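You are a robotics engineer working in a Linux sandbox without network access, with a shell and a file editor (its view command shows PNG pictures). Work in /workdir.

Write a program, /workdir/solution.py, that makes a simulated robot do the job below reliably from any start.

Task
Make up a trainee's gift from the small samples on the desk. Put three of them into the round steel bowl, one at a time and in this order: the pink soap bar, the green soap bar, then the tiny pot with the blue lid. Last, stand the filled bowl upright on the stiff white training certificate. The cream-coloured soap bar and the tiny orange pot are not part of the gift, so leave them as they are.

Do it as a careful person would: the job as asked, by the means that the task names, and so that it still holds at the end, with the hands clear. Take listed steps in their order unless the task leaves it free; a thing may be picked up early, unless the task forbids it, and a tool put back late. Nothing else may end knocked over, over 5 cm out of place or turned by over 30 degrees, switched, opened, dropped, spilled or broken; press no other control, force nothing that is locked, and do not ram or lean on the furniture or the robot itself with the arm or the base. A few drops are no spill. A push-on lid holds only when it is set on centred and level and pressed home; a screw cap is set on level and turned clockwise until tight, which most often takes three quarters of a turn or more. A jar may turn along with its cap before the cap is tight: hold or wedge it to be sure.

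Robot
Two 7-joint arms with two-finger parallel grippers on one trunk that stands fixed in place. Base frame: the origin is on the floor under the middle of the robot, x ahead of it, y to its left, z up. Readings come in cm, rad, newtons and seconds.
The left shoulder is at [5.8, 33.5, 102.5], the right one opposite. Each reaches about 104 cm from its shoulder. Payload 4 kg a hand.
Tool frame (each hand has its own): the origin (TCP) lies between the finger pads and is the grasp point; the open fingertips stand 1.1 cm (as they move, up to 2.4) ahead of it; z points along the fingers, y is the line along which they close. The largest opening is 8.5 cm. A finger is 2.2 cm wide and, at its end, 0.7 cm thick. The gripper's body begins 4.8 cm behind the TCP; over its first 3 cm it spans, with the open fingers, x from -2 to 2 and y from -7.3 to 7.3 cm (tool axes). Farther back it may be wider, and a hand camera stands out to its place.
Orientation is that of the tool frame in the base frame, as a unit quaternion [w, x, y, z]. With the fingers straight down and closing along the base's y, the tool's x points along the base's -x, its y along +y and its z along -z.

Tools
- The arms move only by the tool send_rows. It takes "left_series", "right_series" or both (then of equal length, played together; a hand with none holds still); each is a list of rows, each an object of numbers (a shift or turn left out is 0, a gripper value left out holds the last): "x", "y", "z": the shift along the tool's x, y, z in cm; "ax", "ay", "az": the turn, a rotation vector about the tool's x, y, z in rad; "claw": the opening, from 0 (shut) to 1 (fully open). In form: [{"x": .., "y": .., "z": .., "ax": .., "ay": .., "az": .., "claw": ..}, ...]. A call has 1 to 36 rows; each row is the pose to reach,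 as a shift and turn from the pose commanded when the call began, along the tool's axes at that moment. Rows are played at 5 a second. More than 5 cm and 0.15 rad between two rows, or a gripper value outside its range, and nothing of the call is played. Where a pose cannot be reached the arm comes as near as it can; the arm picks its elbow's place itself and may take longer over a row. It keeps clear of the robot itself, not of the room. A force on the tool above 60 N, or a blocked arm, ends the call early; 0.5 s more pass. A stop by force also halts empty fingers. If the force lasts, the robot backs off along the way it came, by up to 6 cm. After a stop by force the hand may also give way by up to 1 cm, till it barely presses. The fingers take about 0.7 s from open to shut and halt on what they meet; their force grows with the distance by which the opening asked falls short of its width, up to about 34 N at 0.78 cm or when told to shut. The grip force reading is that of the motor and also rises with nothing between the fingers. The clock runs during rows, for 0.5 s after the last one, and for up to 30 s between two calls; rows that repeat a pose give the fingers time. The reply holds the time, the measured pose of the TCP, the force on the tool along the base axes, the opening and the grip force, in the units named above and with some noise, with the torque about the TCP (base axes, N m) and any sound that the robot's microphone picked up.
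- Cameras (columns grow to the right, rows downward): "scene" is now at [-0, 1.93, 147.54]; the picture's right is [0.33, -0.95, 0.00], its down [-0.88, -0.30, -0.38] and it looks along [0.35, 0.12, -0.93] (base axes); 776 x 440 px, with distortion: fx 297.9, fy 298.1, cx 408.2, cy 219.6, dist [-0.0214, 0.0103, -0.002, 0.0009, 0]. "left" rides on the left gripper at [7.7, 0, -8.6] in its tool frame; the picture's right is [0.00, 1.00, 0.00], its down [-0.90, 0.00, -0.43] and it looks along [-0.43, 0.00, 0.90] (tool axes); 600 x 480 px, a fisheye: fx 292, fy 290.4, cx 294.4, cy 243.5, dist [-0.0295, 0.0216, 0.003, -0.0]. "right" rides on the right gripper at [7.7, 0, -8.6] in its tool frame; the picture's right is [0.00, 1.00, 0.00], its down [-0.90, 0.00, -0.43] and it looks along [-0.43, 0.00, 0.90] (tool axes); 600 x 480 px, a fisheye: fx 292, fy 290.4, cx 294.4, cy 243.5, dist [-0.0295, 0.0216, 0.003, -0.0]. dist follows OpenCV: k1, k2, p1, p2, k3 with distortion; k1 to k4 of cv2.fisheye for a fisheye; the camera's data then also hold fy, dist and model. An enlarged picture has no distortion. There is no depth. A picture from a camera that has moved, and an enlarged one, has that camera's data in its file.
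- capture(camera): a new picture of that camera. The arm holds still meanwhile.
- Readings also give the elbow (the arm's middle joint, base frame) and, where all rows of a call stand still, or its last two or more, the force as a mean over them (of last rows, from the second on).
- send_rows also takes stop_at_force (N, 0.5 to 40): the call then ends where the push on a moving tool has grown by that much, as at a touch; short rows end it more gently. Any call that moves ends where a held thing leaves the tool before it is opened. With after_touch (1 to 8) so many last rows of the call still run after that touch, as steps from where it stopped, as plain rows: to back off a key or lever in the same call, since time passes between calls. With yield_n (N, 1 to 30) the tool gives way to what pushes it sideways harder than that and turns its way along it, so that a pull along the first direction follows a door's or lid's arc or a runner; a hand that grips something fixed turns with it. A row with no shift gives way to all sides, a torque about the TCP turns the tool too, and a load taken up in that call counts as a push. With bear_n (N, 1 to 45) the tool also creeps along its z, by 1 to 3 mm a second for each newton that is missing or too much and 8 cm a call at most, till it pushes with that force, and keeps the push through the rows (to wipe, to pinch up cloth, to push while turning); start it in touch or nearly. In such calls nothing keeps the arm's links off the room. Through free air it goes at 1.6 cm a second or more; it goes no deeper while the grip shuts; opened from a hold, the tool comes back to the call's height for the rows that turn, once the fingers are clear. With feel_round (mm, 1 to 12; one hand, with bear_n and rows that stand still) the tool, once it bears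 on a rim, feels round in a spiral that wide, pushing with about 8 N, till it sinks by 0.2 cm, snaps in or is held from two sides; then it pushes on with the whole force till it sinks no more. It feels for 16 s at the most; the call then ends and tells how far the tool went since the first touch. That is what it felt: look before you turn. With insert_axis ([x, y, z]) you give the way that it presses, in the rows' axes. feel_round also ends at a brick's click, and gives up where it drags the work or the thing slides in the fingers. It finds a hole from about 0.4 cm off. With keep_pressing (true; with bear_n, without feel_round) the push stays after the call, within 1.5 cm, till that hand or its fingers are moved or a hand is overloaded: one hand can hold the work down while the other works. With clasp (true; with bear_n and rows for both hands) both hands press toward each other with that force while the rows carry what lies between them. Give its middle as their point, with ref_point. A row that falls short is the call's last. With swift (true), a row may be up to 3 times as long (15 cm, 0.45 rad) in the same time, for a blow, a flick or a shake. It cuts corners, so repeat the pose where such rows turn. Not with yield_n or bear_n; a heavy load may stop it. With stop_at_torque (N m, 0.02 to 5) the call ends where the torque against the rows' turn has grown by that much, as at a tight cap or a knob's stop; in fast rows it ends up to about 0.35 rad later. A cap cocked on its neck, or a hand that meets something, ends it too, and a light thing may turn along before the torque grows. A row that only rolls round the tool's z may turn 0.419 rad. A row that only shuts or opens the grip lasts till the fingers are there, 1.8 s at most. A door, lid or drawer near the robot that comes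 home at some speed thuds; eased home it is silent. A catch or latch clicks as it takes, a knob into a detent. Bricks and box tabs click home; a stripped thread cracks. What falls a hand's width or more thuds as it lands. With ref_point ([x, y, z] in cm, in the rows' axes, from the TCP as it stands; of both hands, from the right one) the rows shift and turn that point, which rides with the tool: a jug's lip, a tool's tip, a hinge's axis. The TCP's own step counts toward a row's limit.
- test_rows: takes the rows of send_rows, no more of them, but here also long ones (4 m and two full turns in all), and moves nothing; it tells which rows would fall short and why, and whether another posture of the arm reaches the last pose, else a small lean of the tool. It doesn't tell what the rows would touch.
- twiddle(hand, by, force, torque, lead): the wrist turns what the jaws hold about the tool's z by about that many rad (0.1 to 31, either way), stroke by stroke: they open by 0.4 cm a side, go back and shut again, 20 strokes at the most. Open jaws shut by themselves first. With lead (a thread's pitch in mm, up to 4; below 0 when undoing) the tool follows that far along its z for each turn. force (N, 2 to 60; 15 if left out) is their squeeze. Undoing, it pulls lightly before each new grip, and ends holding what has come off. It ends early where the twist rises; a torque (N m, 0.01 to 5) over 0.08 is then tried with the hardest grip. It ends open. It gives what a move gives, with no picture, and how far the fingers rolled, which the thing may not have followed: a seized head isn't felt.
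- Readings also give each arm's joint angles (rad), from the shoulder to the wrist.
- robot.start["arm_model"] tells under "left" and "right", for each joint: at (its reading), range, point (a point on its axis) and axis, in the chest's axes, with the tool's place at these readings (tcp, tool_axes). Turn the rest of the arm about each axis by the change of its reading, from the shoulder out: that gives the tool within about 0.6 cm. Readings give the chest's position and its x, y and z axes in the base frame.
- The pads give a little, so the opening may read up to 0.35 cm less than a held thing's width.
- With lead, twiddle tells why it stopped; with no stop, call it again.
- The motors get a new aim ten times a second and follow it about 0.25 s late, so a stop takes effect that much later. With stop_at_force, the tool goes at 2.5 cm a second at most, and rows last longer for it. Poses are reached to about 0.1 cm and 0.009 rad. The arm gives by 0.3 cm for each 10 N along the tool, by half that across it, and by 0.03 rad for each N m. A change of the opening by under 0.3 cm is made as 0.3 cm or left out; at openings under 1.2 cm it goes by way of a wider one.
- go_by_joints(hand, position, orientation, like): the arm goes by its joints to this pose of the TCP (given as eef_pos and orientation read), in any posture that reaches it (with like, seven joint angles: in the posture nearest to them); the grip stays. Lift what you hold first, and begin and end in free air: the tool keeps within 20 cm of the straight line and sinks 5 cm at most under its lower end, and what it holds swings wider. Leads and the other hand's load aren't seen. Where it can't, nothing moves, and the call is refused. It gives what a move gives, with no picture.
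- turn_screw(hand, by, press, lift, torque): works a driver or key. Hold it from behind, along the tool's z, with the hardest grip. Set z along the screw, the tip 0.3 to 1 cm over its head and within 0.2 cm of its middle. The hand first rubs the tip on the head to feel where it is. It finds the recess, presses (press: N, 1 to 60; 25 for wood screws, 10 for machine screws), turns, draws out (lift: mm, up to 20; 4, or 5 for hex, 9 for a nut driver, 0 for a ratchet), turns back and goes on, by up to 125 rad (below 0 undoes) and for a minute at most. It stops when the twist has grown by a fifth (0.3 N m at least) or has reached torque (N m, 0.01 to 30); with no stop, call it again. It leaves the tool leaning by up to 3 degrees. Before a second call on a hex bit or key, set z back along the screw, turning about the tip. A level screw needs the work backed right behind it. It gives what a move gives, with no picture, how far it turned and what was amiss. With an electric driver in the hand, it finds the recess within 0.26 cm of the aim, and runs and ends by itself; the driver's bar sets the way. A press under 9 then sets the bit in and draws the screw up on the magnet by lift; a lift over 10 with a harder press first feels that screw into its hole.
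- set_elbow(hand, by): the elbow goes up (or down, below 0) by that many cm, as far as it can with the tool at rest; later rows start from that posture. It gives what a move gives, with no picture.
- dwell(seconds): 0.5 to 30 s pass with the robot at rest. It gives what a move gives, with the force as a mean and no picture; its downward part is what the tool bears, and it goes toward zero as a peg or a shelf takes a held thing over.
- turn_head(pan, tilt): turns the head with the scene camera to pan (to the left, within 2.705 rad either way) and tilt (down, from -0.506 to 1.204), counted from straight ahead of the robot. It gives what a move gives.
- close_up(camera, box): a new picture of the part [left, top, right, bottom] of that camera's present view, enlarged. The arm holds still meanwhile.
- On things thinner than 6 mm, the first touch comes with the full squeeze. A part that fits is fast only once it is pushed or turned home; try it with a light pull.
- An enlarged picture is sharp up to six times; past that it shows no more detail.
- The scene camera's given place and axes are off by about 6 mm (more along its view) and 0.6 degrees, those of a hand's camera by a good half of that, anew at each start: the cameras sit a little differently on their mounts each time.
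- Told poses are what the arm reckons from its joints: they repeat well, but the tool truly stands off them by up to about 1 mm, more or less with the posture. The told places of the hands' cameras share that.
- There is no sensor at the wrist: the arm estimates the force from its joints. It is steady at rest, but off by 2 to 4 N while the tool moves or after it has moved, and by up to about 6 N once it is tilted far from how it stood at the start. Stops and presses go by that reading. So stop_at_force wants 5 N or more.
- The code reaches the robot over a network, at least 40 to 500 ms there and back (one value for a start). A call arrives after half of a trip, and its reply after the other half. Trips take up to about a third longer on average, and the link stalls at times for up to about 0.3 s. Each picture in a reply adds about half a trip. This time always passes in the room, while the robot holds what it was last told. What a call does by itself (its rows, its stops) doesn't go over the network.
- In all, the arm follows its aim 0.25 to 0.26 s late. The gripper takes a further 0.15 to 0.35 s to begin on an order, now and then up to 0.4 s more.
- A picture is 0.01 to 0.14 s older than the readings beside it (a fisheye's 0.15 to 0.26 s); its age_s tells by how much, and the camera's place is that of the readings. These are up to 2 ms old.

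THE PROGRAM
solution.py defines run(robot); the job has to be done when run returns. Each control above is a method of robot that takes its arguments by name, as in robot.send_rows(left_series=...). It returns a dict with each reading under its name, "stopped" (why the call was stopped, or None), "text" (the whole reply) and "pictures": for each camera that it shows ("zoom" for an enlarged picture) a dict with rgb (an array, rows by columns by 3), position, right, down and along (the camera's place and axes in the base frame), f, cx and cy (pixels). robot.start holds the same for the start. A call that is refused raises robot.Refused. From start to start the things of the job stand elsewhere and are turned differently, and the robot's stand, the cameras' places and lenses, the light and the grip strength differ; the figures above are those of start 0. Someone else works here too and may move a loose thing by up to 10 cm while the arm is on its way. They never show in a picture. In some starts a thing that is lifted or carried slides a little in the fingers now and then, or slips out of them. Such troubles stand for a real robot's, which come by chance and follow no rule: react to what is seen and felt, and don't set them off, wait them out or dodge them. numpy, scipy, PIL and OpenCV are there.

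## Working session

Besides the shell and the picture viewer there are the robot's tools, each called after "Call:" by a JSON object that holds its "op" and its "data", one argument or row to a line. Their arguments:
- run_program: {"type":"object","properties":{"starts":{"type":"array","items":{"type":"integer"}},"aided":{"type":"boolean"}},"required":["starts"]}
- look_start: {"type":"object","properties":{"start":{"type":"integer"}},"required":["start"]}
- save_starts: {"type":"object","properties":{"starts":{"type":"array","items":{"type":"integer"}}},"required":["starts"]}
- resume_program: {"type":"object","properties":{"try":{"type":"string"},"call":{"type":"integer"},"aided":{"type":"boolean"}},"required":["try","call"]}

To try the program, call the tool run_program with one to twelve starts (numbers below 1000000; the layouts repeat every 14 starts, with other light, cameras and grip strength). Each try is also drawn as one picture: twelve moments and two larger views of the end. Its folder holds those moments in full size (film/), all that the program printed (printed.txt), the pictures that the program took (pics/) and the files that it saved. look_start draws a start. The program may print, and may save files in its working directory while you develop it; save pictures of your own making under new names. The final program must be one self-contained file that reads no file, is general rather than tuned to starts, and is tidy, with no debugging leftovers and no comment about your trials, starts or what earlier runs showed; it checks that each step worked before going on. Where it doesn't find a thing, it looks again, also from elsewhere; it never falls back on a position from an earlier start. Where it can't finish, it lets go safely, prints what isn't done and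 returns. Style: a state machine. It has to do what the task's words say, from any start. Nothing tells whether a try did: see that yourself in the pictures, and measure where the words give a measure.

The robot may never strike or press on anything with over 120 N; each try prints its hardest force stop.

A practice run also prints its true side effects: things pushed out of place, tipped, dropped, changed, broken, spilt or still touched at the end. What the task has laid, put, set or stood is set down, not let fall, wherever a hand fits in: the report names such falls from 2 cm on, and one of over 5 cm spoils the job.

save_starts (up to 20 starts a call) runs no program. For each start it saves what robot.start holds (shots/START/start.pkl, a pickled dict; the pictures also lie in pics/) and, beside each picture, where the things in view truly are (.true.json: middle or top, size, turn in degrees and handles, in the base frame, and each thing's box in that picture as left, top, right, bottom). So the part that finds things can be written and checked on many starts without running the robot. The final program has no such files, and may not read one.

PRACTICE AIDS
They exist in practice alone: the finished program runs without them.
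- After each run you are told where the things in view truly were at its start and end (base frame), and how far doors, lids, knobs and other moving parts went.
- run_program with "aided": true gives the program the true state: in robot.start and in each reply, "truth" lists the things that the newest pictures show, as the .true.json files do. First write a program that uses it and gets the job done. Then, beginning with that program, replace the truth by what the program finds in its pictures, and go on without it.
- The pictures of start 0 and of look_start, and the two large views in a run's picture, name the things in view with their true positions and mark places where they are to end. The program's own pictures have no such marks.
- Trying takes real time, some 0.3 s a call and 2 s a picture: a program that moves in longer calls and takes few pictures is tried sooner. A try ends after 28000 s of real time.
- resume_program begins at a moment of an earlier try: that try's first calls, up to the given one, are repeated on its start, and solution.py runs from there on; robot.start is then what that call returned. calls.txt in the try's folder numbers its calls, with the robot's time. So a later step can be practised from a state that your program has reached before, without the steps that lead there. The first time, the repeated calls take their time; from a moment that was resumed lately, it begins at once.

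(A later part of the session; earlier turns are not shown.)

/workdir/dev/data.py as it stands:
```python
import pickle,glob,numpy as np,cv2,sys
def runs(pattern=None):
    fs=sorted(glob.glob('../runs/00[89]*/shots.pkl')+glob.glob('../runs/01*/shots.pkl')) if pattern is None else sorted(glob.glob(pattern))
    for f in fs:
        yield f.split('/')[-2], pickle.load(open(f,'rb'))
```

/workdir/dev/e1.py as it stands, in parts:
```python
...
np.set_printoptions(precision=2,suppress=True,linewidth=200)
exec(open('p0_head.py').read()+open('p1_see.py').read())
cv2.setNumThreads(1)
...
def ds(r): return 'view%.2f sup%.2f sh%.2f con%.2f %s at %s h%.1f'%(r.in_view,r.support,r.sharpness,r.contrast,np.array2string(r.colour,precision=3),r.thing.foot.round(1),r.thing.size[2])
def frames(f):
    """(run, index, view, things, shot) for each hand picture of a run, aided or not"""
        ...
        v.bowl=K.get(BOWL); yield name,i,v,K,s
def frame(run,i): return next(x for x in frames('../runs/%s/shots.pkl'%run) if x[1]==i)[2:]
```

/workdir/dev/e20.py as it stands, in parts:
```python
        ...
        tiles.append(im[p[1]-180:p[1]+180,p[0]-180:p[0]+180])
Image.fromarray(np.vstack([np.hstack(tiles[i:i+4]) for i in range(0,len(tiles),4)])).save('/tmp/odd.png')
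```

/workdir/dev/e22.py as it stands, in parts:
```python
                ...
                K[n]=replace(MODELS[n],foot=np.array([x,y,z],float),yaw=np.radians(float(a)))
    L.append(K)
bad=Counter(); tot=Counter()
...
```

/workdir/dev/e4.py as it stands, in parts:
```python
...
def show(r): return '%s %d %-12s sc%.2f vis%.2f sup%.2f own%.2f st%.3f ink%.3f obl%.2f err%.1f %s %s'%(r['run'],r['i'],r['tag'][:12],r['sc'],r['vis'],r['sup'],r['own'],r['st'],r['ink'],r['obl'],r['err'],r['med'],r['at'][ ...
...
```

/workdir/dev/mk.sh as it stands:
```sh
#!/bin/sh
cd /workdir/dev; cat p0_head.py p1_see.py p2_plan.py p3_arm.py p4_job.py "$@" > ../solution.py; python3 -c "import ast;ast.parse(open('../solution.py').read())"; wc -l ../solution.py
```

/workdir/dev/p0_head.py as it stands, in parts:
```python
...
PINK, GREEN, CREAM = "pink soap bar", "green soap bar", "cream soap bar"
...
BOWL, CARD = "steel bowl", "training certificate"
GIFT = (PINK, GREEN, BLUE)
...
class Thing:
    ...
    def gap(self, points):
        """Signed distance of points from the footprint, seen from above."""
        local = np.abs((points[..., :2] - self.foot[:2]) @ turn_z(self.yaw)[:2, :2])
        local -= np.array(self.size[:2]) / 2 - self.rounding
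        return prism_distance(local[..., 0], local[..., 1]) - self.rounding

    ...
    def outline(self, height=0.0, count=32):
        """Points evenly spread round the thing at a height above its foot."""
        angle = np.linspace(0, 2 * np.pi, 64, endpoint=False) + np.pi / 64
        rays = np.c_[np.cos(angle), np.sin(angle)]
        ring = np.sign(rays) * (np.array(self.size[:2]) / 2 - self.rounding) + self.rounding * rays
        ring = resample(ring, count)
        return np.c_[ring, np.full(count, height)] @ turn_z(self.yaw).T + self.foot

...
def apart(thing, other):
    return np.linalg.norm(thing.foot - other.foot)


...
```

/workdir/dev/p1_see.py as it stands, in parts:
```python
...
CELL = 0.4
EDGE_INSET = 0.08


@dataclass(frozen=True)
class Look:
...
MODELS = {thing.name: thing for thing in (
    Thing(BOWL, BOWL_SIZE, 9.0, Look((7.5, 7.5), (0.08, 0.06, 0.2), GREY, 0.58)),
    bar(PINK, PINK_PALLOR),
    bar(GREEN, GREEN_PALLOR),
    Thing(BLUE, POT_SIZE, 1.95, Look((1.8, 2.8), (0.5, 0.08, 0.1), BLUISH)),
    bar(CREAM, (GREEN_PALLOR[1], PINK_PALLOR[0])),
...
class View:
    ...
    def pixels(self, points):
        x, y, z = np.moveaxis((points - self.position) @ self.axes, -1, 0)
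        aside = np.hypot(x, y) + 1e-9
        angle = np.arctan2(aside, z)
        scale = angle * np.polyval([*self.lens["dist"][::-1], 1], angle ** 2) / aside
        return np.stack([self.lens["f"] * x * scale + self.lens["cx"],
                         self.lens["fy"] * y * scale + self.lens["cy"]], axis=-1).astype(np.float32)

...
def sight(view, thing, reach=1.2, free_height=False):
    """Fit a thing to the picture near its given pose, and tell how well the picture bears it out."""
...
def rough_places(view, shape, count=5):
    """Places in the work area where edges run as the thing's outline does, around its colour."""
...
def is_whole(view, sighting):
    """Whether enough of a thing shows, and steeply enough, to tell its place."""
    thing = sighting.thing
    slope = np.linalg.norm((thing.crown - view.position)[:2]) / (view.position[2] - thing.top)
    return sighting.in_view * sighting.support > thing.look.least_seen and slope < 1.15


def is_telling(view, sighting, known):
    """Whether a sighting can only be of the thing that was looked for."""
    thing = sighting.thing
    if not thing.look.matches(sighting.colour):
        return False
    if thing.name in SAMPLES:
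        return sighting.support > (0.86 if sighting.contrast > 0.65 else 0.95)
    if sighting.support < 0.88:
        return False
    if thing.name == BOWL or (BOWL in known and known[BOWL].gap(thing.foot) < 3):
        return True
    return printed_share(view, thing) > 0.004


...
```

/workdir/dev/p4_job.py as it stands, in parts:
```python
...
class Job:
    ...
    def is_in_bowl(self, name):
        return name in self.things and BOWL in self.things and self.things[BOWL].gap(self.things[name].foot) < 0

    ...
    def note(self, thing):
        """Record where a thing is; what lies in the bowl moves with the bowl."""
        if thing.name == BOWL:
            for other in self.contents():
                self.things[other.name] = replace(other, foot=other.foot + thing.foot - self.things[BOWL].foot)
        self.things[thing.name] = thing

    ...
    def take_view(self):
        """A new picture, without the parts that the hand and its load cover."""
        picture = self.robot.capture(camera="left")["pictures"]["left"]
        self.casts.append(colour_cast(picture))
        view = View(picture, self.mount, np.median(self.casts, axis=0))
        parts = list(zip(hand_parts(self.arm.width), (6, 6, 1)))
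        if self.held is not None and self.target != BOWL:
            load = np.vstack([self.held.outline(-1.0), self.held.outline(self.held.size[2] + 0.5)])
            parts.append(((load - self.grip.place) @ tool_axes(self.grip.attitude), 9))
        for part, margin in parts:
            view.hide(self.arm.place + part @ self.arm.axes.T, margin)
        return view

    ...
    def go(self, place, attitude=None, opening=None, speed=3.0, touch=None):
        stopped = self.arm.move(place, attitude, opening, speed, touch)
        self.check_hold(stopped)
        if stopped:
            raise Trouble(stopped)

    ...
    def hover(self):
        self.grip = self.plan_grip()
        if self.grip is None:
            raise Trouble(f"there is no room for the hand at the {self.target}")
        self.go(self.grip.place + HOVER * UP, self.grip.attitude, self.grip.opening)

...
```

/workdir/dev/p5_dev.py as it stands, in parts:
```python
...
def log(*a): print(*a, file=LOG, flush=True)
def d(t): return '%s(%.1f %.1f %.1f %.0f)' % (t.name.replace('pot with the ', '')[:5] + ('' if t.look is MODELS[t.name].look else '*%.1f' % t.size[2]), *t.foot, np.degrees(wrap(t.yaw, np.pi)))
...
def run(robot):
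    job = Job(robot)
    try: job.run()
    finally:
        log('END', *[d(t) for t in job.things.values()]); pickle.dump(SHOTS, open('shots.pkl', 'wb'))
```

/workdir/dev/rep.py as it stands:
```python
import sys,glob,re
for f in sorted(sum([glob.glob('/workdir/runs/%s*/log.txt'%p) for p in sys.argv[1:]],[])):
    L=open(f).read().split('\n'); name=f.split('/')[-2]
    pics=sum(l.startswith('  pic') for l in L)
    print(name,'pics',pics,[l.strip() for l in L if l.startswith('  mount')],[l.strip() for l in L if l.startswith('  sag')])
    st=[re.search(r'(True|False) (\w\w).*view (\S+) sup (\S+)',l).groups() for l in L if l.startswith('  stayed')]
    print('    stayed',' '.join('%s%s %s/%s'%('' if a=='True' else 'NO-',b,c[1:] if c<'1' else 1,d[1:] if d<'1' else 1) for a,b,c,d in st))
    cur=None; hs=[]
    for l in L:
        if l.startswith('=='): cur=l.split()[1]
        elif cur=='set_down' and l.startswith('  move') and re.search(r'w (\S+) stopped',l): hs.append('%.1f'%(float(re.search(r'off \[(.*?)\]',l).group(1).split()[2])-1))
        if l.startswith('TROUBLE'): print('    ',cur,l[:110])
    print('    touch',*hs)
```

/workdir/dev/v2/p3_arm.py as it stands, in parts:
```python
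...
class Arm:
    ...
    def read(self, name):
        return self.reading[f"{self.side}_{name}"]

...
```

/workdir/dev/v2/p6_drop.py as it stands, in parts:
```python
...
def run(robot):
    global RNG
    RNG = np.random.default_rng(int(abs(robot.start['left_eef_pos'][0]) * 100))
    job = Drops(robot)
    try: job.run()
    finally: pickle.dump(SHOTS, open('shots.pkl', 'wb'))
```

```bash
cd /workdir/dev; grep -n "seen" ../runs/01[35]*/log.txt | awk -F: '$2<22' | cut -c9-220 | head -50; sed -i 's/^    L.append(K)/    if all(m in K for m in (*GIFT,BOWL,CARD)): L.append(K)/' e22.py; export OMP_NUM_THREADS=1 OPENBLAS_NUM_THREADS=1; time python3 e22.py | tail -40
```

```text
013_start14/log.txt:6:  seen steel(54.6 25.2 75.0 0) pink (59.6 -5.5 75.0 90) green(67.5 4.3 75.0 90) blue (67.5 14.2 75.0 0) cream(56.7 44.1 75.0 89) orang(70.5 26.1 75.0 0) train(30.6 4.3 75.0 -89)
013_start14/log.txt:9:  seen steel(54.8 24.9 75.0 0) green(67.5 4.3 75.0 -90) blue (67.5 14.1 75.0 0) orang(70.5 25.9 75.0 0)
013_start14/log.txt:12:  seen steel(54.9 25.3 75.0 0) blue (67.7 14.5 75.0 0) cream(56.9 44.1 75.0 -90) orang(70.7 26.3 75.0 0) train(31.1 4.4 75.0 -89)
013_start14/log.txt:17:  seen steel(54.8 25.1 75.0 0) pink (59.7 -5.9 75.0 89) green(67.7 4.0 75.0 -87) blue (67.6 14.1 75.0 0) cream(56.8 44.1 75.0 -90) train(30.6 4.2 75.0 -89)
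013_start14/log.txt:21:  seen pink (59.9 -5.8 75.0 90)
013_start15/log.txt:6:  seen steel(60.7 25.1 75.0 0) blue (73.8 14.1 75.0 0) cream(73.9 4.0 75.0 -90) orang(76.7 26.1 75.0 0) train(36.5 16.3 75.0 -13)
013_start15/log.txt:9:  seen steel(60.1 25.6 75.0 0) blue (73.1 14.6 75.0 0) orang(76.2 26.6 75.0 0) train(36.0 16.9 75.0 -14)
013_start15/log.txt:12:  seen steel(60.3 24.4 75.0 0) blue (73.4 13.5 75.0 0) cream(62.2 43.3 75.0 -90) orang(76.2 25.5 75.0 0) train(36.0 15.6 75.0 -13)
013_start15/log.txt:17:  seen steel(60.1 25.0 75.0 0) pink (61.9 1.7 75.0 18) blue (73.2 14.0 75.0 0) cream(62.1 44.0 75.0 -90) train(35.8 16.2 75.0 -14)
013_start15/log.txt:21:  seen blue (73.1 13.9 75.0 0)
013_start16/log.txt:6:  seen steel(52.4 28.3 75.0 0) pink (56.7 6.4 75.0 -51) green(57.1 49.0 75.0 90) blue (68.0 19.1 75.0 0) cream(68.1 9.1 75.0 90) orang(71.0 31.1 75.0 0) train(32.9 22.6 75.0 86)
013_start16/log.txt:9:  seen steel(52.3 28.1 75.0 0) green(67.9 9.0 75.0 -89) blue (67.9 19.0 75.0 0) orang(70.9 30.9 75.0 0) train(32.8 22.5 75.0 86)
013_start16/log.txt:12:  seen steel(52.5 28.0 75.0 0) blue (68.2 19.0 75.0 0) cream(57.2 48.9 75.0 90) orang(71.2 30.9 75.0 0) train(33.1 22.5 75.0 86)
013_start16/log.txt:17:  seen steel(52.5 28.1 75.0 0) pink (56.7 6.4 75.0 -51) cream(57.0 48.9 75.0 -90) train(32.9 22.6 75.0 86)
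013_start16/log.txt:21:  seen pink (56.8 6.3 75.0 -51) green(68.1 9.0 75.0 90) blue (68.1 18.9 75.0 0)
013_start17/log.txt:6:  seen steel(60.7 30.7 75.0 0) pink (62.7 -1.2 75.0 -4) green(73.9 9.5 75.0 -90) blue (73.9 19.6 75.0 0) cream(62.8 50.2 75.0 90) orang(77.0 31.8 75.0 0) train(37.9 17.1 75.0 -81)
013_start17/log.txt:9:  seen steel(59.7 30.9 75.0 0) blue (72.8 19.7 75.0 0) orang(75.9 31.9 75.0 0) train(36.6 17.3 75.0 -81)
013_start17/log.txt:12:  seen steel(60.6 29.3 75.0 0) cream(62.6 48.7 75.0 -90) orang(76.8 30.4 75.0 0) train(37.6 15.7 75.0 -81)
013_start17/log.txt:17:  seen steel(59.9 30.1 75.0 0) pink (61.8 -1.5 75.0 -4) green(72.9 9.0 75.0 -90) blue (73.0 19.0 75.0 0) cream(61.9 49.1 75.0 -90) train(37.2 16.5 75.0 -81)
013_start17/log.txt:21:  seen pink (61.9 -1.7 75.0 -2) green(73.0 9.1 75.0 -90)
015_start22/log.txt:6:  seen steel(60.3 30.2 75.0 0) pink (62.5 1.5 75.0 -20) green(73.6 9.1 75.0 90) blue (73.5 19.2 75.0 0) cream(62.4 49.6 75.0 -90) orang(76.5 31.4 75.0 0) train(35.4 13.9 75.0 8)
015_start22/log.txt:9:  seen steel(60.2 30.2 75.0 0) blue (73.3 18.9 75.0 0) orang(76.4 31.2 75.0 0) train(35.1 13.7 75.0 8)
015_start22/log.txt:12:  seen steel(60.5 29.7 75.0 0) blue (73.7 18.6 75.0 0) cream(62.5 49.1 75.0 -90) orang(76.8 30.9 75.0 0) train(35.6 13.4 75.0 8)
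015_start22/log.txt:17:  seen steel(60.2 30.0 75.0 0) pink (62.3 1.4 75.0 -21) green(73.3 8.9 75.0 -90) blue (73.3 18.9 75.0 0) cream(62.3 49.0 75.0 -90) train(35.5 13.8 75.0 7)
015_start22/log.txt:21:  seen pink (62.1 1.4 75.0 -20) green(73.2 9.0 75.0 -90) blue (73.2 19.0 75.0 0)
015_start23/log.txt:6:  seen steel(59.1 25.0 75.0 0) pink (61.2 -0.5 75.0 31) green(71.9 4.1 75.0 90) blue (71.9 14.1 75.0 0) cream(61.1 43.9 75.0 90) orang(74.9 25.9 75.0 0) train(33.6 17.2 75.0 -77)
015_start23/log.txt:9:  seen steel(59.5 24.1 75.0 0) green(72.1 3.3 75.0 88) blue (72.3 13.2 75.0 0) orang(75.2 25.0 75.0 0) train(34.0 16.3 75.0 -77)
015_start23/log.txt:12:  seen steel(60.0 25.6 75.0 0) blue (72.8 14.7 75.0 0) cream(62.1 44.4 75.0 -90) orang(75.8 26.6 75.0 0) train(34.8 17.9 75.0 -75)
015_start23/log.txt:17:  seen steel(59.9 24.9 75.0 0) pink (61.9 -0.9 75.0 31) green(72.8 3.8 75.0 89) blue (72.8 13.8 75.0 0) cream(61.9 43.8 75.0 90) train(34.2 16.9 75.0 -77)
015_start23/log.txt:21:  seen pink (62.1 -0.9 75.0 31) green(72.9 3.8 75.0 -90)
015_start24/log.txt:6:  seen steel(55.0 24.8 75.0 0) pink (61.5 -5.5 75.0 21) blue (68.1 13.8 75.0 0) cream(57.1 43.9 75.0 -90) orang(71.1 25.9 75.0 0) train(30.4 17.1 75.0 76)
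015_start24/log.txt:9:  seen steel(55.2 24.9 75.0 0) green(68.2 3.8 75.0 90) blue (68.3 13.8 75.0 0) orang(71.3 25.8 75.0 0) train(30.6 17.1 75.0 77)
015_start24/log.txt:12:  seen steel(55.0 24.9 75.0 0) blue (68.1 13.8 75.0 0) cream(57.1 44.0 75.0 -90) orang(71.2 25.9 75.0 0) train(30.4 17.2 75.0 76)
015_start24/log.txt:17:  seen steel(55.1 24.9 75.0 0) pink (61.5 -5.4 75.0 21) green(67.6 3.9 75.0 -87) blue (68.2 13.8 75.0 0) cream(57.2 43.9 75.0 90) train(30.6 17.2 75.0 76)
015_start24/log.txt:21:  seen pink (61.7 -5.7 75.0 19) green(68.2 3.9 75.0 -90) blue (68.2 13.9 75.0 0)
015_start25/log.txt:6:  seen steel(59.9 29.6 75.0 0) pink (63.2 6.6 75.0 -80) green(73.1 8.6 75.0 -90) blue (73.0 18.7 75.0 0) cream(62.0 48.6 75.0 -90) orang(76.0 30.7 75.0 0) train(34.7 11.5 75.0 51)
015_start25/log.txt:9:  seen steel(60.3 30.0 75.0 0) pink (63.4 6.9 75.0 -81) blue (73.4 18.9 75.0 0) orang(76.4 31.0 75.0 0) train(35.0 11.8 75.0 51)
015_start25/log.txt:12:  seen steel(59.6 29.9 75.0 0) blue (72.8 18.9 75.0 0) cream(61.7 49.0 75.0 -90) orang(75.7 31.0 75.0 0) train(34.2 11.8 75.0 51)
015_start25/log.txt:17:  seen steel(60.0 30.1 75.0 0) pink (63.1 6.9 75.0 -81) green(73.1 8.9 75.0 -90) blue (73.1 19.0 75.0 0) cream(62.1 49.0 75.0 90) train(34.7 11.9 75.0 51)
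015_start25/log.txt:21:  seen pink (63.2 7.2 75.0 -81) green(73.1 9.1 75.0 90)
015_start26/log.txt:6:  seen steel(51.1 16.6 75.0 0) pink (54.5 -5.6 75.0 90) green(67.9 4.4 75.0 89) blue (67.9 14.5 75.0 0) cream(57.0 44.8 75.0 90) orang(71.0 26.6 75.0 0) train(30.1 1.3 75.0 88)
015_start26/log.txt:9:  seen steel(50.8 16.2 75.0 0) green(67.6 3.9 75.0 90) blue (67.7 14.0 75.0 0) train(29.6 0.7 75.0 88)
015_start26/log.txt:12:  seen steel(51.7 16.1 75.0 0) green(68.7 3.8 75.0 90) blue (68.7 14.0 75.0 0) cream(57.7 44.2 75.0 -90) orang(71.8 26.1 75.0 0) train(30.6 0.6 75.0 88)
015_start26/log.txt:17:  seen steel(51.3 16.0 75.0 0) pink (54.6 -6.2 75.0 -90) cream(57.0 43.9 75.0 -90) orang(71.0 25.9 75.0 0) train(30.3 0.5 75.0 88)
015_start26/log.txt:21:  seen pink (54.6 -6.2 75.0 89)
015_start27/log.txt:6:  seen steel(56.6 24.1 75.0 0) pink (62.6 -0.4 75.0 9) green(73.5 4.6 75.0 90) blue (73.4 14.7 75.0 0) cream(62.3 44.7 75.0 -90) orang(76.4 26.7 75.0 0) train(32.0 7.4 75.0 86)
015_start27/log.txt:9:  seen steel(56.1 24.0 75.0 0) green(72.8 4.6 75.0 -90) blue (72.8 14.6 75.0 0) orang(75.8 26.6 75.0 0) train(31.2 7.3 75.0 86)
015_start27/log.txt:12:  seen steel(56.7 23.2 75.0 0) blue (73.7 13.9 75.0 0) cream(62.4 43.8 75.0 -89) orang(76.6 25.9 75.0 0) train(32.1 6.6 75.0 86)
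015_start27/log.txt:17:  seen steel(56.3 23.6 75.0 0) pink (62.2 -0.9 75.0 10) cream(61.9 44.2 75.0 -89) train(31.6 7.0 75.0 86)
015_start27/log.txt:21:  seen pink (62.1 -0.8 75.0 9) green(73.1 4.2 75.0 -90) blue (73.0 14.2 75.0 0)
Counter() Counter({np.str_('pink soap bar'): 282, np.str_('pot with the blue lid'): 232, np.str_('training certificate'): 221, np.str_('green soap bar'): 197, np.str_('steel bowl'): 170})
real	2m6.967s
user	2m6.866s
sys	0m0.044s
```

```bash
cd /workdir/dev; cat > p7_inject.py <<'E'


class Moved(Job):
    """Practice only: acts as if things had stood elsewhere a moment ago."""
    def setup(self, seed):
        self.rng = np.random.default_rng(seed); kinds = ['early', 'late', 'bowl_carry', 'bowl_late']
        self.todo = {n: self.rng.choice(kinds, p=KINDS) for n in GIFT}; self.todo[BOWL] = self.rng.choice(['early', 'late', 'card'], p=[.2, .4, .4])
    def shift(self, name, kind):
        if self.todo.get(self.target) != kind or name not in self.things: return None
        del self.todo[self.target]
        t = self.things[name]
        for _ in range(200):
            a, r = self.rng.uniform(0, 6.3), self.rng.uniform(2.5, 10); d_ = np.array([r * np.cos(a), r * np.sin(a), 0])
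            m = replace(t, foot=t.foot + d_)
            if 27 < m.foot[0] < 75 and all(o.gap(m.outline(0, 64)).min() > 0.3 for n, o in self.things.items() if n != name and not self.is_in_bowl(n) and not (n == self.target and self.held)):
                log('INJECT', kind, name, d_); self.note(m); return d_
    def approach(self):
        self.shift(self.target, 'early'); return super().approach()
    def grasp(self):
        if self.shift(self.target, 'late') is not None: self.hover()
        return super().grasp()
    def carry_sample(self):
        self.shift(BOWL, 'bowl_carry'); return super().carry_sample()
    def carry_bowl(self):
        self.shift(CARD, 'card'); return super().carry_bowl()
    def set_down(self):
        d_ = self.shift(BOWL, 'bowl_late')
        if d_ is not None:
            self.release = replace(self.release, place=self.release.place + d_); self.landing = replace(self.landing, foot=self.landing.foot + d_)
            self.go(self.arm.place + d_)
        return super().set_down()

KINDS = [.2, .35, .25, .2]
def run(robot):
    job = Moved(robot); job.setup(int(abs(robot.start['left_eef_pos'][0]) * 100 + robot.start['pictures']['left']['rgb'].sum()))
    try: job.run()
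    finally:
        log('END', *[d(t) for t in job.things.values()]); pickle.dump(SHOTS, open('shots.pkl', 'wb'))
E
./mk.sh p5_dev.py p7_inject.py; sed -i "s/        if l.startswith('TROUBLE')/        if l.startswith(('TROUBLE','INJECT'))/" rep.py
```

```text
1174 ../solution.py
```

Call:
{"op": "run_program", "data": {
  "starts": [28,29,30,31],
  "aided": true
}}

```text
start 28: the program ran to its end; ended at 385 s after 154 calls; force stops 0; side effects: none; picture: runs/016_start28/film.png
truly, at the start (base frame, cm): unstamped soap bar middle [60.0, -6.0, 76.2], turned 90.0 degrees; steel wash bowl middle [55.0, 25.0, 78.8], turned 90.0 degrees; unstamped soap bar middle [68.0, 4.0, 76.2], turned 90.0 degrees; sample pot middle [68.0, 14.0, 76.4], turned 90.0 degrees; certificate holder middle [30.8, 3.9, 75.2], turned 91.0 degrees; toner box lid middle [29.2, -29.8, 87.2], turned to 4.6 degrees (shut 0.0, open 130.0); unstamped soap bar middle [57.0, 44.0, 76.2], turned 90.0 degrees; large white wrapping sheet middle [62.2, 25.5, 75.0], its own corners [[76.6, -13.0, 75.0], [83.6, 60.6, 75.0], [47.8, 64.1, 75.1], [40.7, -9.6, 75.0]], 100% lying open; wrapping paper offcut middle [60.0, -21.2, 75.0], its own corners [[74.1, -31.1, 75.0], [75.8, -14.1, 75.0], [45.9, -11.3, 75.0], [44.3, -28.2, 75.0]], 100% lying open; green folder middle [36.2, 49.5, 75.5], its own corners [[43.9, 36.2, 75.3], [44.8, 62.2, 75.5], [28.4, 62.8, 75.5], [27.5, 36.8, 75.4]], 100% lying open; toner box middle [28.8, -29.8, 80.6], turned 92.0 degrees; new toner cartridge middle [28.8, -29.8, 79.4], turned 92.0 degrees; sample pot middle [71.0, 26.0, 76.4], turned 90.0 degrees; red board folder middle [36.6, 54.5, 75.2], turned 87.0 degrees
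truly, at the end (base frame, cm): unstamped soap bar middle [33.9, 3.0, 77.6], turned 77.0 degrees; steel wash bowl middle [30.6, 3.9, 79.3], turned 87.0 degrees; unstamped soap bar middle [27.4, 5.8, 77.6], turned 167.0 degrees; sample pot middle [27.6, -0.8, 77.8], turned -33.0 degrees; certificate holder middle [30.6, 3.7, 75.2], turned 91.0 degrees; toner box lid middle [29.2, -29.8, 87.2], turned to 4.6 degrees (shut 0.0, open 130.0); large white wrapping sheet middle [62.2, 25.5, 75.0], its own corners [[76.6, -13.0, 75.0], [83.6, 60.6, 75.0], [47.8, 64.1, 75.1], [40.7, -9.6, 75.0]], 100% lying open; sample pot middle [71.0, 26.0, 76.4], turned 90.0 degrees; toner box middle [28.8, -29.8, 80.6], turned 92.0 degrees; new toner cartridge middle [28.8, -29.8, 79.4], turned 92.0 degrees; unstamped soap bar middle [57.0, 44.0, 76.2], turned 90.0 degrees
truly, parts that move: toner box lid turns from 0 (shut) to 130 (open) degrees: 4.6 at the start, 4.6 to 4.6 on the way, 4.6 at the end
approach: the pink soap bar is nowhere to be seen
set_down: something is in the way under the pink soap bar
grasp: the pot with the blue lid is not between the fingers
The gift is made up and stands on the certificate.

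start 29: the program ran to its end; ended at 259 s after 116 calls; force stops 0; side effects: none; picture: runs/016_start29/film.png
truly, at the start (base frame, cm): unstamped soap bar middle [61.7, 1.9, 76.2], turned 19.0 degrees; steel wash bowl middle [60.0, 25.0, 78.8], turned 90.0 degrees; unstamped soap bar middle [73.0, 4.0, 76.2], turned 90.0 degrees; sample pot middle [73.0, 14.0, 76.4], turned 90.0 degrees; certificate holder middle [35.7, 16.2, 75.3], turned 166.0 degrees; toner box lid middle [34.2, -29.8, 87.2], turned to 4.6 degrees (shut 0.0, open 130.0); toner box middle [33.8, -29.8, 80.6], turned 92.0 degrees; new toner cartridge middle [33.8, -29.8, 79.4], turned 92.0 degrees; wrapping paper offcut middle [65.0, -21.2, 75.0], its own corners [[79.1, -31.1, 75.0], [80.7, -14.2, 75.0], [50.9, -11.3, 75.0], [49.3, -28.2, 75.0]], 100% lying open; green folder middle [41.2, 49.5, 75.5], its own corners [[48.9, 36.2, 75.3], [49.8, 62.2, 75.5], [33.5, 62.8, 75.5], [32.6, 36.8, 75.4]], 100% lying open
truly, at the end (base frame, cm): unstamped soap bar middle [33.6, 19.6, 77.6], turned 31.0 degrees; steel wash bowl middle [35.4, 16.2, 79.3], turned 90.0 degrees; unstamped soap bar middle [36.0, 12.6, 77.6], turned 121.0 degrees; sample pot middle [40.7, 17.1, 77.8], turned 116.0 degrees; certificate holder middle [35.7, 16.2, 75.2], turned 166.0 degrees; toner box lid middle [34.2, -29.8, 87.2], turned to 4.6 degrees (shut 0.0, open 130.0); large white wrapping sheet middle [67.2, 25.5, 75.0], its own corners [[81.6, -13.1, 75.0], [88.7, 60.6, 75.0], [52.8, 64.1, 75.1], [45.7, -9.6, 75.0]], 100% lying open; toner box middle [33.8, -29.8, 80.6], turned 92.0 degrees; new toner cartridge middle [33.8, -29.8, 79.4], turned 92.0 degrees; sample pot middle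 [76.0, 26.0, 76.4], turned 90.0 degrees; unstamped soap bar middle [62.0, 44.0, 76.2], turned 90.0 degrees
truly, parts that move: toner box lid turns from 0 (shut) to 130 (open) degrees: 4.6 at the start, 4.6 to 4.6 on the way, 4.6 at the end
set_down: something is in the way under the green soap bar
grasp: the steel bowl is not between the fingers
The gift is made up and stands on the certificate.

start 30: the program ran to its end; ended at 386 s after 166 calls; force stops 0; side effects: none; picture: runs/016_start30/film.png
truly, at the start (base frame, cm): unstamped soap bar middle [56.6, 6.3, 76.2], turned 129.0 degrees; steel wash bowl middle [52.4, 28.1, 78.8], turned 86.0 degrees; unstamped soap bar middle [68.0, 9.0, 76.2], turned 90.0 degrees; sample pot middle [68.0, 19.0, 76.4], turned 90.0 degrees; certificate holder middle [32.8, 22.5, 75.2], turned -94.0 degrees; toner box lid middle [29.2, -24.8, 87.2], turned to 4.6 degrees (shut 0.0, open 130.0); wrapping paper offcut middle [60.0, -16.2, 75.0], its own corners [[74.1, -26.1, 75.0], [75.7, -9.1, 75.0], [45.9, -6.3, 75.0], [44.3, -23.2, 75.0]], 100% lying open; toner box middle [28.8, -24.8, 80.6], turned 92.0 degrees; new toner cartridge middle [28.8, -24.8, 79.4], turned 92.0 degrees; large white wrapping sheet middle [62.2, 30.5, 75.0], its own corners [[76.6, -8.0, 75.0], [83.6, 65.6, 75.0], [47.8, 69.1, 75.1], [40.7, -4.6, 75.0]], 100% lying open; unstamped soap bar middle [57.0, 49.0, 76.2], turned 90.0 degrees
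truly, at the end (base frame, cm): unstamped soap bar middle [36.7, 25.3, 77.6], turned 131.0 degrees; steel wash bowl middle [33.7, 22.7, 79.3], turned 90.0 degrees; unstamped soap bar middle [30.4, 21.3, 77.6], turned 41.0 degrees; sample pot middle [35.9, 18.2, 77.8], turned 36.0 degrees; certificate holder middle [32.8, 22.5, 75.2], turned -94.0 degrees; toner box lid middle [29.2, -24.8, 87.2], turned to 4.6 degrees (shut 0.0, open 130.0); large white wrapping sheet middle [62.2, 30.5, 75.0], its own corners [[76.6, -8.0, 75.0], [83.6, 65.6, 75.0], [47.8, 69.1, 75.1], [40.7, -4.6, 75.0]], 100% lying open; sample pot middle [71.0, 31.0, 76.4], turned 90.0 degrees; toner box middle [28.8, -24.8, 80.6], turned 92.0 degrees; new toner cartridge middle [28.8, -24.8, 79.4], turned 92.0 degrees
truly, parts that move: toner box lid turns from 0 (shut) to 130 (open) degrees: 4.6 at the start, 4.6 to 4.6 on the way, 4.6 at the end
set_down: something is in the way under the pink soap bar
grasp: the green soap bar is not between the fingers
carry_sample: the green soap bar has slipped out of the fingers
grasp: the green soap bar is not between the fingers
set_down: something is in the way under the pot with the blue lid
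The gift is made up and stands on the certificate.

start 31: the program ran to its end; ended at 239 s after 116 calls; force stops 0; side effects: none; picture: runs/016_start31/film.png
truly, at the start (base frame, cm): unstamped soap bar middle [61.9, -1.7, 76.2], turned 178.0 degrees; steel wash bowl middle [60.0, 30.0, 78.8], turned 90.0 degrees; unstamped soap bar middle [73.0, 9.0, 76.2], turned 90.0 degrees; sample pot middle [73.0, 19.0, 76.4], turned 90.0 degrees; certificate holder middle [37.3, 16.4, 75.3], turned -81.0 degrees; toner box lid middle [34.2, -24.7, 87.2], turned to 4.6 degrees (shut 0.0, open 130.0); toner box middle [33.8, -24.8, 80.6], turned 92.0 degrees; new toner cartridge middle [33.8, -24.8, 79.4], turned 92.0 degrees; wrapping paper offcut middle [65.0, -16.2, 75.0], its own corners [[79.1, -26.1, 75.0], [80.7, -9.1, 75.0], [50.9, -6.3, 75.0], [49.3, -23.2, 75.0]], 100% lying open
truly, at the end (base frame, cm): unstamped soap bar middle [38.8, 19.5, 77.6], turned 154.0 degrees; steel wash bowl middle [37.2, 16.2, 79.3], turned 87.0 degrees; unstamped soap bar middle [36.9, 12.5, 77.6], turned 63.0 degrees; sample pot middle [42.8, 13.3, 77.8], turned 79.0 degrees; certificate holder middle [37.3, 16.3, 75.3], turned -81.0 degrees; toner box lid middle [34.2, -24.7, 87.2], turned to 4.6 degrees (shut 0.0, open 130.0); large white wrapping sheet middle [67.2, 30.5, 75.0], its own corners [[81.6, -8.0, 75.0], [88.6, 65.6, 75.0], [52.8, 69.1, 75.1], [45.7, -4.6, 75.0]], 100% lying open; toner box middle [33.8, -24.8, 80.6], turned 92.0 degrees; sample pot middle [76.0, 31.0, 76.4], turned 90.0 degrees; new toner cartridge middle [33.8, -24.8, 79.4], turned 92.0 degrees
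truly, parts that move: toner box lid turns from 0 (shut) to 130 (open) degrees: 4.6 at the start, 4.6 to 4.6 on the way, 4.6 at the end
grasp: stopped in row 18 (left hand): the force on the tool changed by as much as was asked; the commanded pose now lies on the row's line, as far along as the tool got
grasp: the steel bowl is not between the fingers
The gift is made up and stands on the certificate.
```

```bash
cd /workdir/dev; python3 rep.py 016; sed -n '1,/== grasp/p' ../runs/016_start28/log.txt | grep -v "  move" | cut -c1-170
```

```text
016_start28 pics 49 ['mount [ 0.11 -0.01  0.26] [0.11 0.26 0.02]'] ['sag 1.01', 'sag 1.01']
    stayed pi 1/.84 st .53/1 pi 1/.85 st .54/1 gr 1/1 NO-st .73/.39 st .69/1 NO-po .66/.00 po 1/1 st .38/1 st .49/1 st .47/1
     approach TROUBLE the pink soap bar is nowhere to be seen
     carry_sample INJECT bowl_late steel bowl [-5.32  5.81  0.  ]
     set_down TROUBLE something is in the way under the pink soap bar
     grasp INJECT bowl_carry steel bowl [-6.3  -3.94  0.  ]
     approach INJECT late pot with the blue lid [-5.91 -7.4   0.  ]
     grasp TROUBLE the pot with the blue lid is not between the fingers
     grasp INJECT card training certificate [-1.66  2.81  0.  ]
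    touch 6.6 6.6 0.0 0.1 0.0 0.1 0.1
016_start29 pics 34 ['mount [0.04 0.01 0.23] [-0.24 -0.49  0.1 ]'] ['sag 0.92']
    stayed pi 1/.90 NO-st .58/.50 st .54/.98 gr 1/1 st .32/1 gr 1/1 st .30/1 po 1/1 st .38/1 NO-st .36/.49 st .44/1
     grasp INJECT bowl_carry steel bowl [-5.02  5.97  0.  ]
     carry_sample INJECT bowl_late steel bowl [ 2.05 -2.24  0.  ]
     set_down TROUBLE something is in the way under the green soap bar
     review INJECT early pot with the blue lid [-0.38 -3.32  0.  ]
     approach INJECT late steel bowl [ 2.66 -0.44  0.  ]
     grasp TROUBLE the steel bowl is not between the fingers
    touch 0.0 6.6 6.6 0.1 0.0 0.0
016_start30 pics 47 ['mount [0.16 0.09 0.18] [-0.05  0.12  0.09]'] ['sag 0.82']
    stayed pi 1/1 st .53/1 pi 1/1 st .53/1 NO-gr .86/.19 gr 1/1 NO-gr .89/.64 gr 1/.95 st .68/1 po 1/1 st .40/.97 po 1/1 st .39/1 st .50/.98
     carry_sample INJECT bowl_late steel bowl [3.1  0.91 0.  ]
     set_down TROUBLE something is in the way under the pink soap bar
     approach INJECT late green soap bar [-2.62 -7.85  0.  ]
     grasp TROUBLE the green soap bar is not between the fingers
     carry_sample TROUBLE the green soap bar has slipped out of the fingers
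     grasp TROUBLE the green soap bar is not between the fingers
     carry_sample INJECT bowl_late steel bowl [-0.78  2.81  0.  ]
     set_down TROUBLE something is in the way under the pot with the blue lid
     review INJECT early steel bowl [ 1.19 -5.59  0.  ]
    touch 5.5 5.4 0.1 1.4 1.4 2.5 2.6 0.4 0.0
016_start31 pics 34 ['mount [0.05 0.02 0.47] [-0.05 -0.11  0.18]'] ['sag 0.79']
    stayed pi 1/.90 st .54/1 gr 1/1 st .48/.91 gr .40/.74 st .69/1 po 1/1 st .24/1 NO-st .31/.50 st .46/.98
     approach INJECT late pink soap bar [-2.44 -3.04  0.  ]
     grasp TROUBLE stopped in row 18 (left hand): the force on the tool changed by as much as was asked; the commanded po
     carry_sample INJECT bowl_late steel bowl [-2.5  -9.24  0.  ]
     review INJECT early pot with the blue lid [ 0.94 -6.11  0.  ]
     approach INJECT late steel bowl [ 5.21 -4.41  0.  ]
     grasp TROUBLE the steel bowl is not between the fingers
    touch 0.1 -0.8 0.4 0.1 0.0
== prepare None t=0
  opening 8.5 8.52
== calibrate None t=14
  pic 0
  seen steel(55.0 25.5 75.0 0) blue (68.0 14.3 75.0 0) cream(56.9 44.6 75.0 90) orang(71.0 26.4 75.0 0) train(30.7 4.4 75.0 -88)
  pic 1
  seen steel(54.8 25.2 75.0 0) green(67.8 4.0 75.0 90) blue (67.8 14.1 75.0 0) orang(70.8 26.1 75.0 0)
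  pic 2
  seen steel(55.2 25.0 75.0 0) blue (68.3 13.9 75.0 0) cream(57.2 44.2 75.0 -90) orang(71.4 26.0 75.0 0) train(31.0 4.0 75.0 -88)
  mount [ 0.11 -0.01  0.26] [0.11 0.26 0.02]
== review None t=29
  pic 3
  seen steel(55.1 25.0 75.0 0) green(68.0 4.0 75.0 87) blue (68.0 14.0 75.0 0) cream(56.9 44.0 75.0 -90) train(30.9 4.1 75.0 -89)
== approach pink soap bar t=35
  pic 4
  seen steel(55.0 25.1 75.0 0) green(68.0 4.0 75.0 -90) blue (68.0 14.0 75.0 0) cream(56.9 44.0 75.0 -90) orang(71.0 26.0 75.0 0) train(30.9 4.0 75.0 -89)
  pic 5
  seen steel(54.8 25.2 75.0 0) orang(71.0 26.1 75.0 0) train(30.8 3.9 75.0 -89)
  pic 6
  seen green(68.0 4.1 75.0 -90) blue (67.9 14.1 75.0 0) orang(70.9 26.1 75.0 0) train(30.8 3.9 75.0 -89)
  pic 7
  seen steel(54.9 24.9 75.0 0) green(68.0 4.0 75.0 90) blue (68.0 14.0 75.0 0) cream(57.0 44.0 75.0 -90) orang(71.0 26.0 75.0 0)
  pic 8
  seen steel(55.1 25.2 75.0 0) train(30.9 4.1 75.0 -89)
  pic 9
  seen green(68.0 4.0 75.0 -89) blue (67.9 14.0 75.0 0) orang(70.9 26.0 75.0 0)
  pic 10
  seen steel(55.0 24.9 75.0 0) green(68.0 4.0 75.0 -90) blue (68.0 14.0 75.0 0) cream(57.0 44.0 75.0 -90) orang(71.0 26.0 75.0 0)
TROUBLE the pink soap bar is nowhere to be seen
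== recover pink soap bar t=68
== review pink soap bar t=72
  pic 11
  seen steel(55.1 25.0 75.0 0) blue (68.0 14.0 75.0 0) cream(56.9 44.0 75.0 -90) train(30.8 4.1 75.0 -89)
  pic 12
  seen steel(55.0 25.1 75.0 0) green(68.0 4.0 75.0 -90) blue (68.0 14.0 75.0 0)
  pic 13
  seen train(30.8 3.9 75.0 -89)
  pic 14
  seen pink (60.0 -6.0 75.0 90) green(67.9 4.1 75.0 -90)
== approach pink soap bar t=88
  pic 15
  seen pink (59.9 -6.0 75.0 90)
== grasp pink soap bar t=98
```

```bash
cd /workdir/dev; cat > e23.py <<'E'
from e1 import *
from PIL import Image
run=sys.argv[1]; idx=list(map(int,sys.argv[2].split(','))); n=[m for m in MODELS if sys.argv[3] in m][0]
foot=np.array(list(map(float,sys.argv[4].split(',')))); t=replace(MODELS[n],foot=foot[:3],yaw=np.radians(foot[3]))
tiles=[]
for name,i,v,K,s in frames('../runs/%s/shots.pkl'%run):
    if i not in idx: continue
    r=sight(v,t); print(i,ds(r),'whole',is_whole(v,r),'rough',[p.foot[:2].round(1).tolist() for p in rough_places(v,MODELS[n]) if apart(p,t)<4])
    im=s['pic']['rgb'].copy(); p=v.pixels(t.crown).astype(int).clip([110,110],[490,370])
    tiles.append(cv2.resize(im[p[1]-110:p[1]+110,p[0]-110:p[0]+110],None,fx=1.5,fy=1.5))
while len(tiles)%4: tiles.append(tiles[0]*0)
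Image.fromarray(np.vstack([np.hstack(tiles[i:i+4]) for i in range(0,len(tiles),4)])).save('/tmp/odd.png')
E
export OMP_NUM_THREADS=1 OPENBLAS_NUM_THREADS=1; python3 e23.py 016_start28 0,3,4,6,9,12,14,15 pink 60,-6,75,90
```

```text
0 view1.00 sup0.77 sh0.53 con0.01 [0. 0. 0. 0.] at [60.  -6.4 75. ] h2.4 whole True rough [[60.0, -6.8]]
3 view1.00 sup0.76 sh0.54 con1.00 [-0.04   0.019  0.018  0.022] at [60.  -6.1 75. ] h2.4 whole True rough [[60.0, -7.2]]
4 view1.00 sup0.83 sh0.55 con1.00 [-0.046  0.072  0.047  0.06 ] at [60.  -6.4 75. ] h2.4 whole True rough [[60.0, -6.8]]
6 view1.00 sup0.84 sh0.57 con1.00 [-0.085  0.079  0.065  0.079] at [60.  -6.1 75. ] h2.4 whole True rough [[60.0, -6.0]]
9 view1.00 sup0.88 sh0.56 con1.00 [-0.067  0.075  0.057  0.07 ] at [60.  -6.1 75. ] h2.4 whole True rough []
12 view0.28 sup0.74 sh0.50 con1.00 [-0.056  0.052  0.047  0.057] at [59.9 -6.8 75. ] h2.4 whole False rough []
14 view1.00 sup0.86 sh0.58 con1.00 [-0.065  0.074  0.061  0.074] at [60. -6. 75.] h2.4 whole True rough [[60.0, -6.0]]
15 view1.00 sup0.88 sh0.61 con1.00 [-0.104  0.066  0.063  0.075] at [59.9 -6.  75. ] h2.4 whole True rough [[60.0, -6.0], [59.6, -9.2]]
```

View /tmp/odd.png

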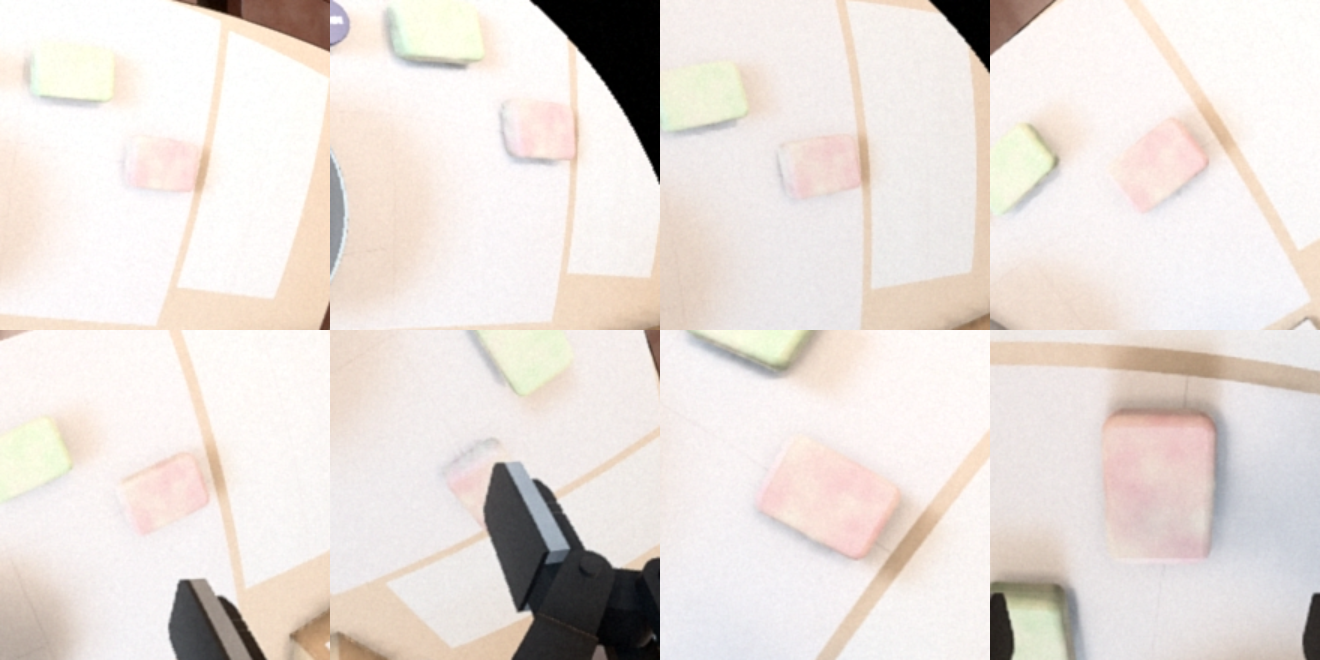

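```bash
cd /workdir/dev; python3 - <<'E'
s=open('p1_see.py').read()
s=s.replace("        return sighting.support > (0.86 if sighting.contrast > 0.65 else 0.95)\n","        return any(sighting.contrast >= contrast and sighting.support > support for contrast, support in SAMPLE_PROOFS)\n")
s=s.replace("EDGE_INSET = 0.08\n","EDGE_INSET = 0.08\n# (contrast, support): the more a sample stands out by its colour, the less of its edge has to show.\nSAMPLE_PROOFS = ((0.0, 0.95), (0.65, 0.86), (0.97, 0.72))\n")
open('p1_see.py','w').write(s)
E
cat > e24.py <<'E'
from e1 import *
v,K,s=frame('016_start28',9)
for p in rough_places(v,MODELS[PINK],14): print(p.foot,ds(sight(v,p)))
E
export OMP_NUM_THREADS=1 OPENBLAS_NUM_THREADS=1; python3 e24.py
```

```text
[68.  4. 75.] view1.00 sup1.00 sh0.68 con1.00 [-0.027  0.095 -0.081 -0.064] at [68.  4. 75.] h2.4
[80.4 -5.6 75. ] view1.00 sup0.80 sh0.66 con0.55 [-0.209  0.139  0.055  0.08 ] at [80.3 -5.7 75. ] h2.4
[80.4  0.  75. ] view1.00 sup0.64 sh0.58 con0.62 [-0.216  0.137  0.054  0.078] at [80.4 -1.3 75. ] h2.4
[80.8  3.6 75. ] view1.00 sup0.67 sh0.62 con0.81 [-0.516  0.191  0.089  0.124] at [80.8  4.1 75. ] h2.4
[ 80.  -10.4  75. ] view1.00 sup0.74 sh0.69 con1.00 [-1.522  0.359  0.113  0.177] at [ 79.9 -11.1  75. ] h2.4
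[60.  -6.4 75. ] view1.00 sup0.89 sh0.56 con1.00 [-0.068  0.075  0.057  0.071] at [60.  -6.2 75. ] h2.4
[80.  54.8 75. ] view1.00 sup0.53 sh0.53 con0.53 [-0.135  0.089  0.017  0.033] at [80.2 54.3 75. ] h2.4
[ 87.6 -32.   75. ] view0.49 sup1.00 sh0.84 con0.94 [-0.474  0.099  0.049  0.067] at [ 88.1 -31.5  75. ] h2.4
[86.   5.2 75. ] view1.00 sup0.78 sh0.61 con0.99 [-0.375  0.209  0.048  0.086] at [86.1  5.1 75. ] h2.4
[74.4 -8.4 75. ] view1.00 sup0.49 sh0.43 con0.33 [0. 0. 0. 0.] at [74.7 -8.4 75. ] h2.4
[ 72. -26.  75.] view1.00 sup0.51 sh0.40 con0.01 [0. 0. 0. 0.] at [ 71.9 -25.4  75. ] h2.4
[ 72.8 -17.2  75. ] view1.00 sup0.50 sh0.40 con0.01 [0. 0. 0. 0.] at [ 72.7 -17.4  75. ] h2.4
[ 35.6 -23.2  75. ] view0.54 sup0.71 sh0.53 con0.92 [-0.424  0.281  0.018  0.069] at [ 34.8 -22.   75. ] h2.4
[74.8 64.4 75. ] view1.00 sup0.52 sh0.49 con0.56 [-0.274  0.214  0.02   0.058] at [74.6 64.8 75. ] h2.4
```

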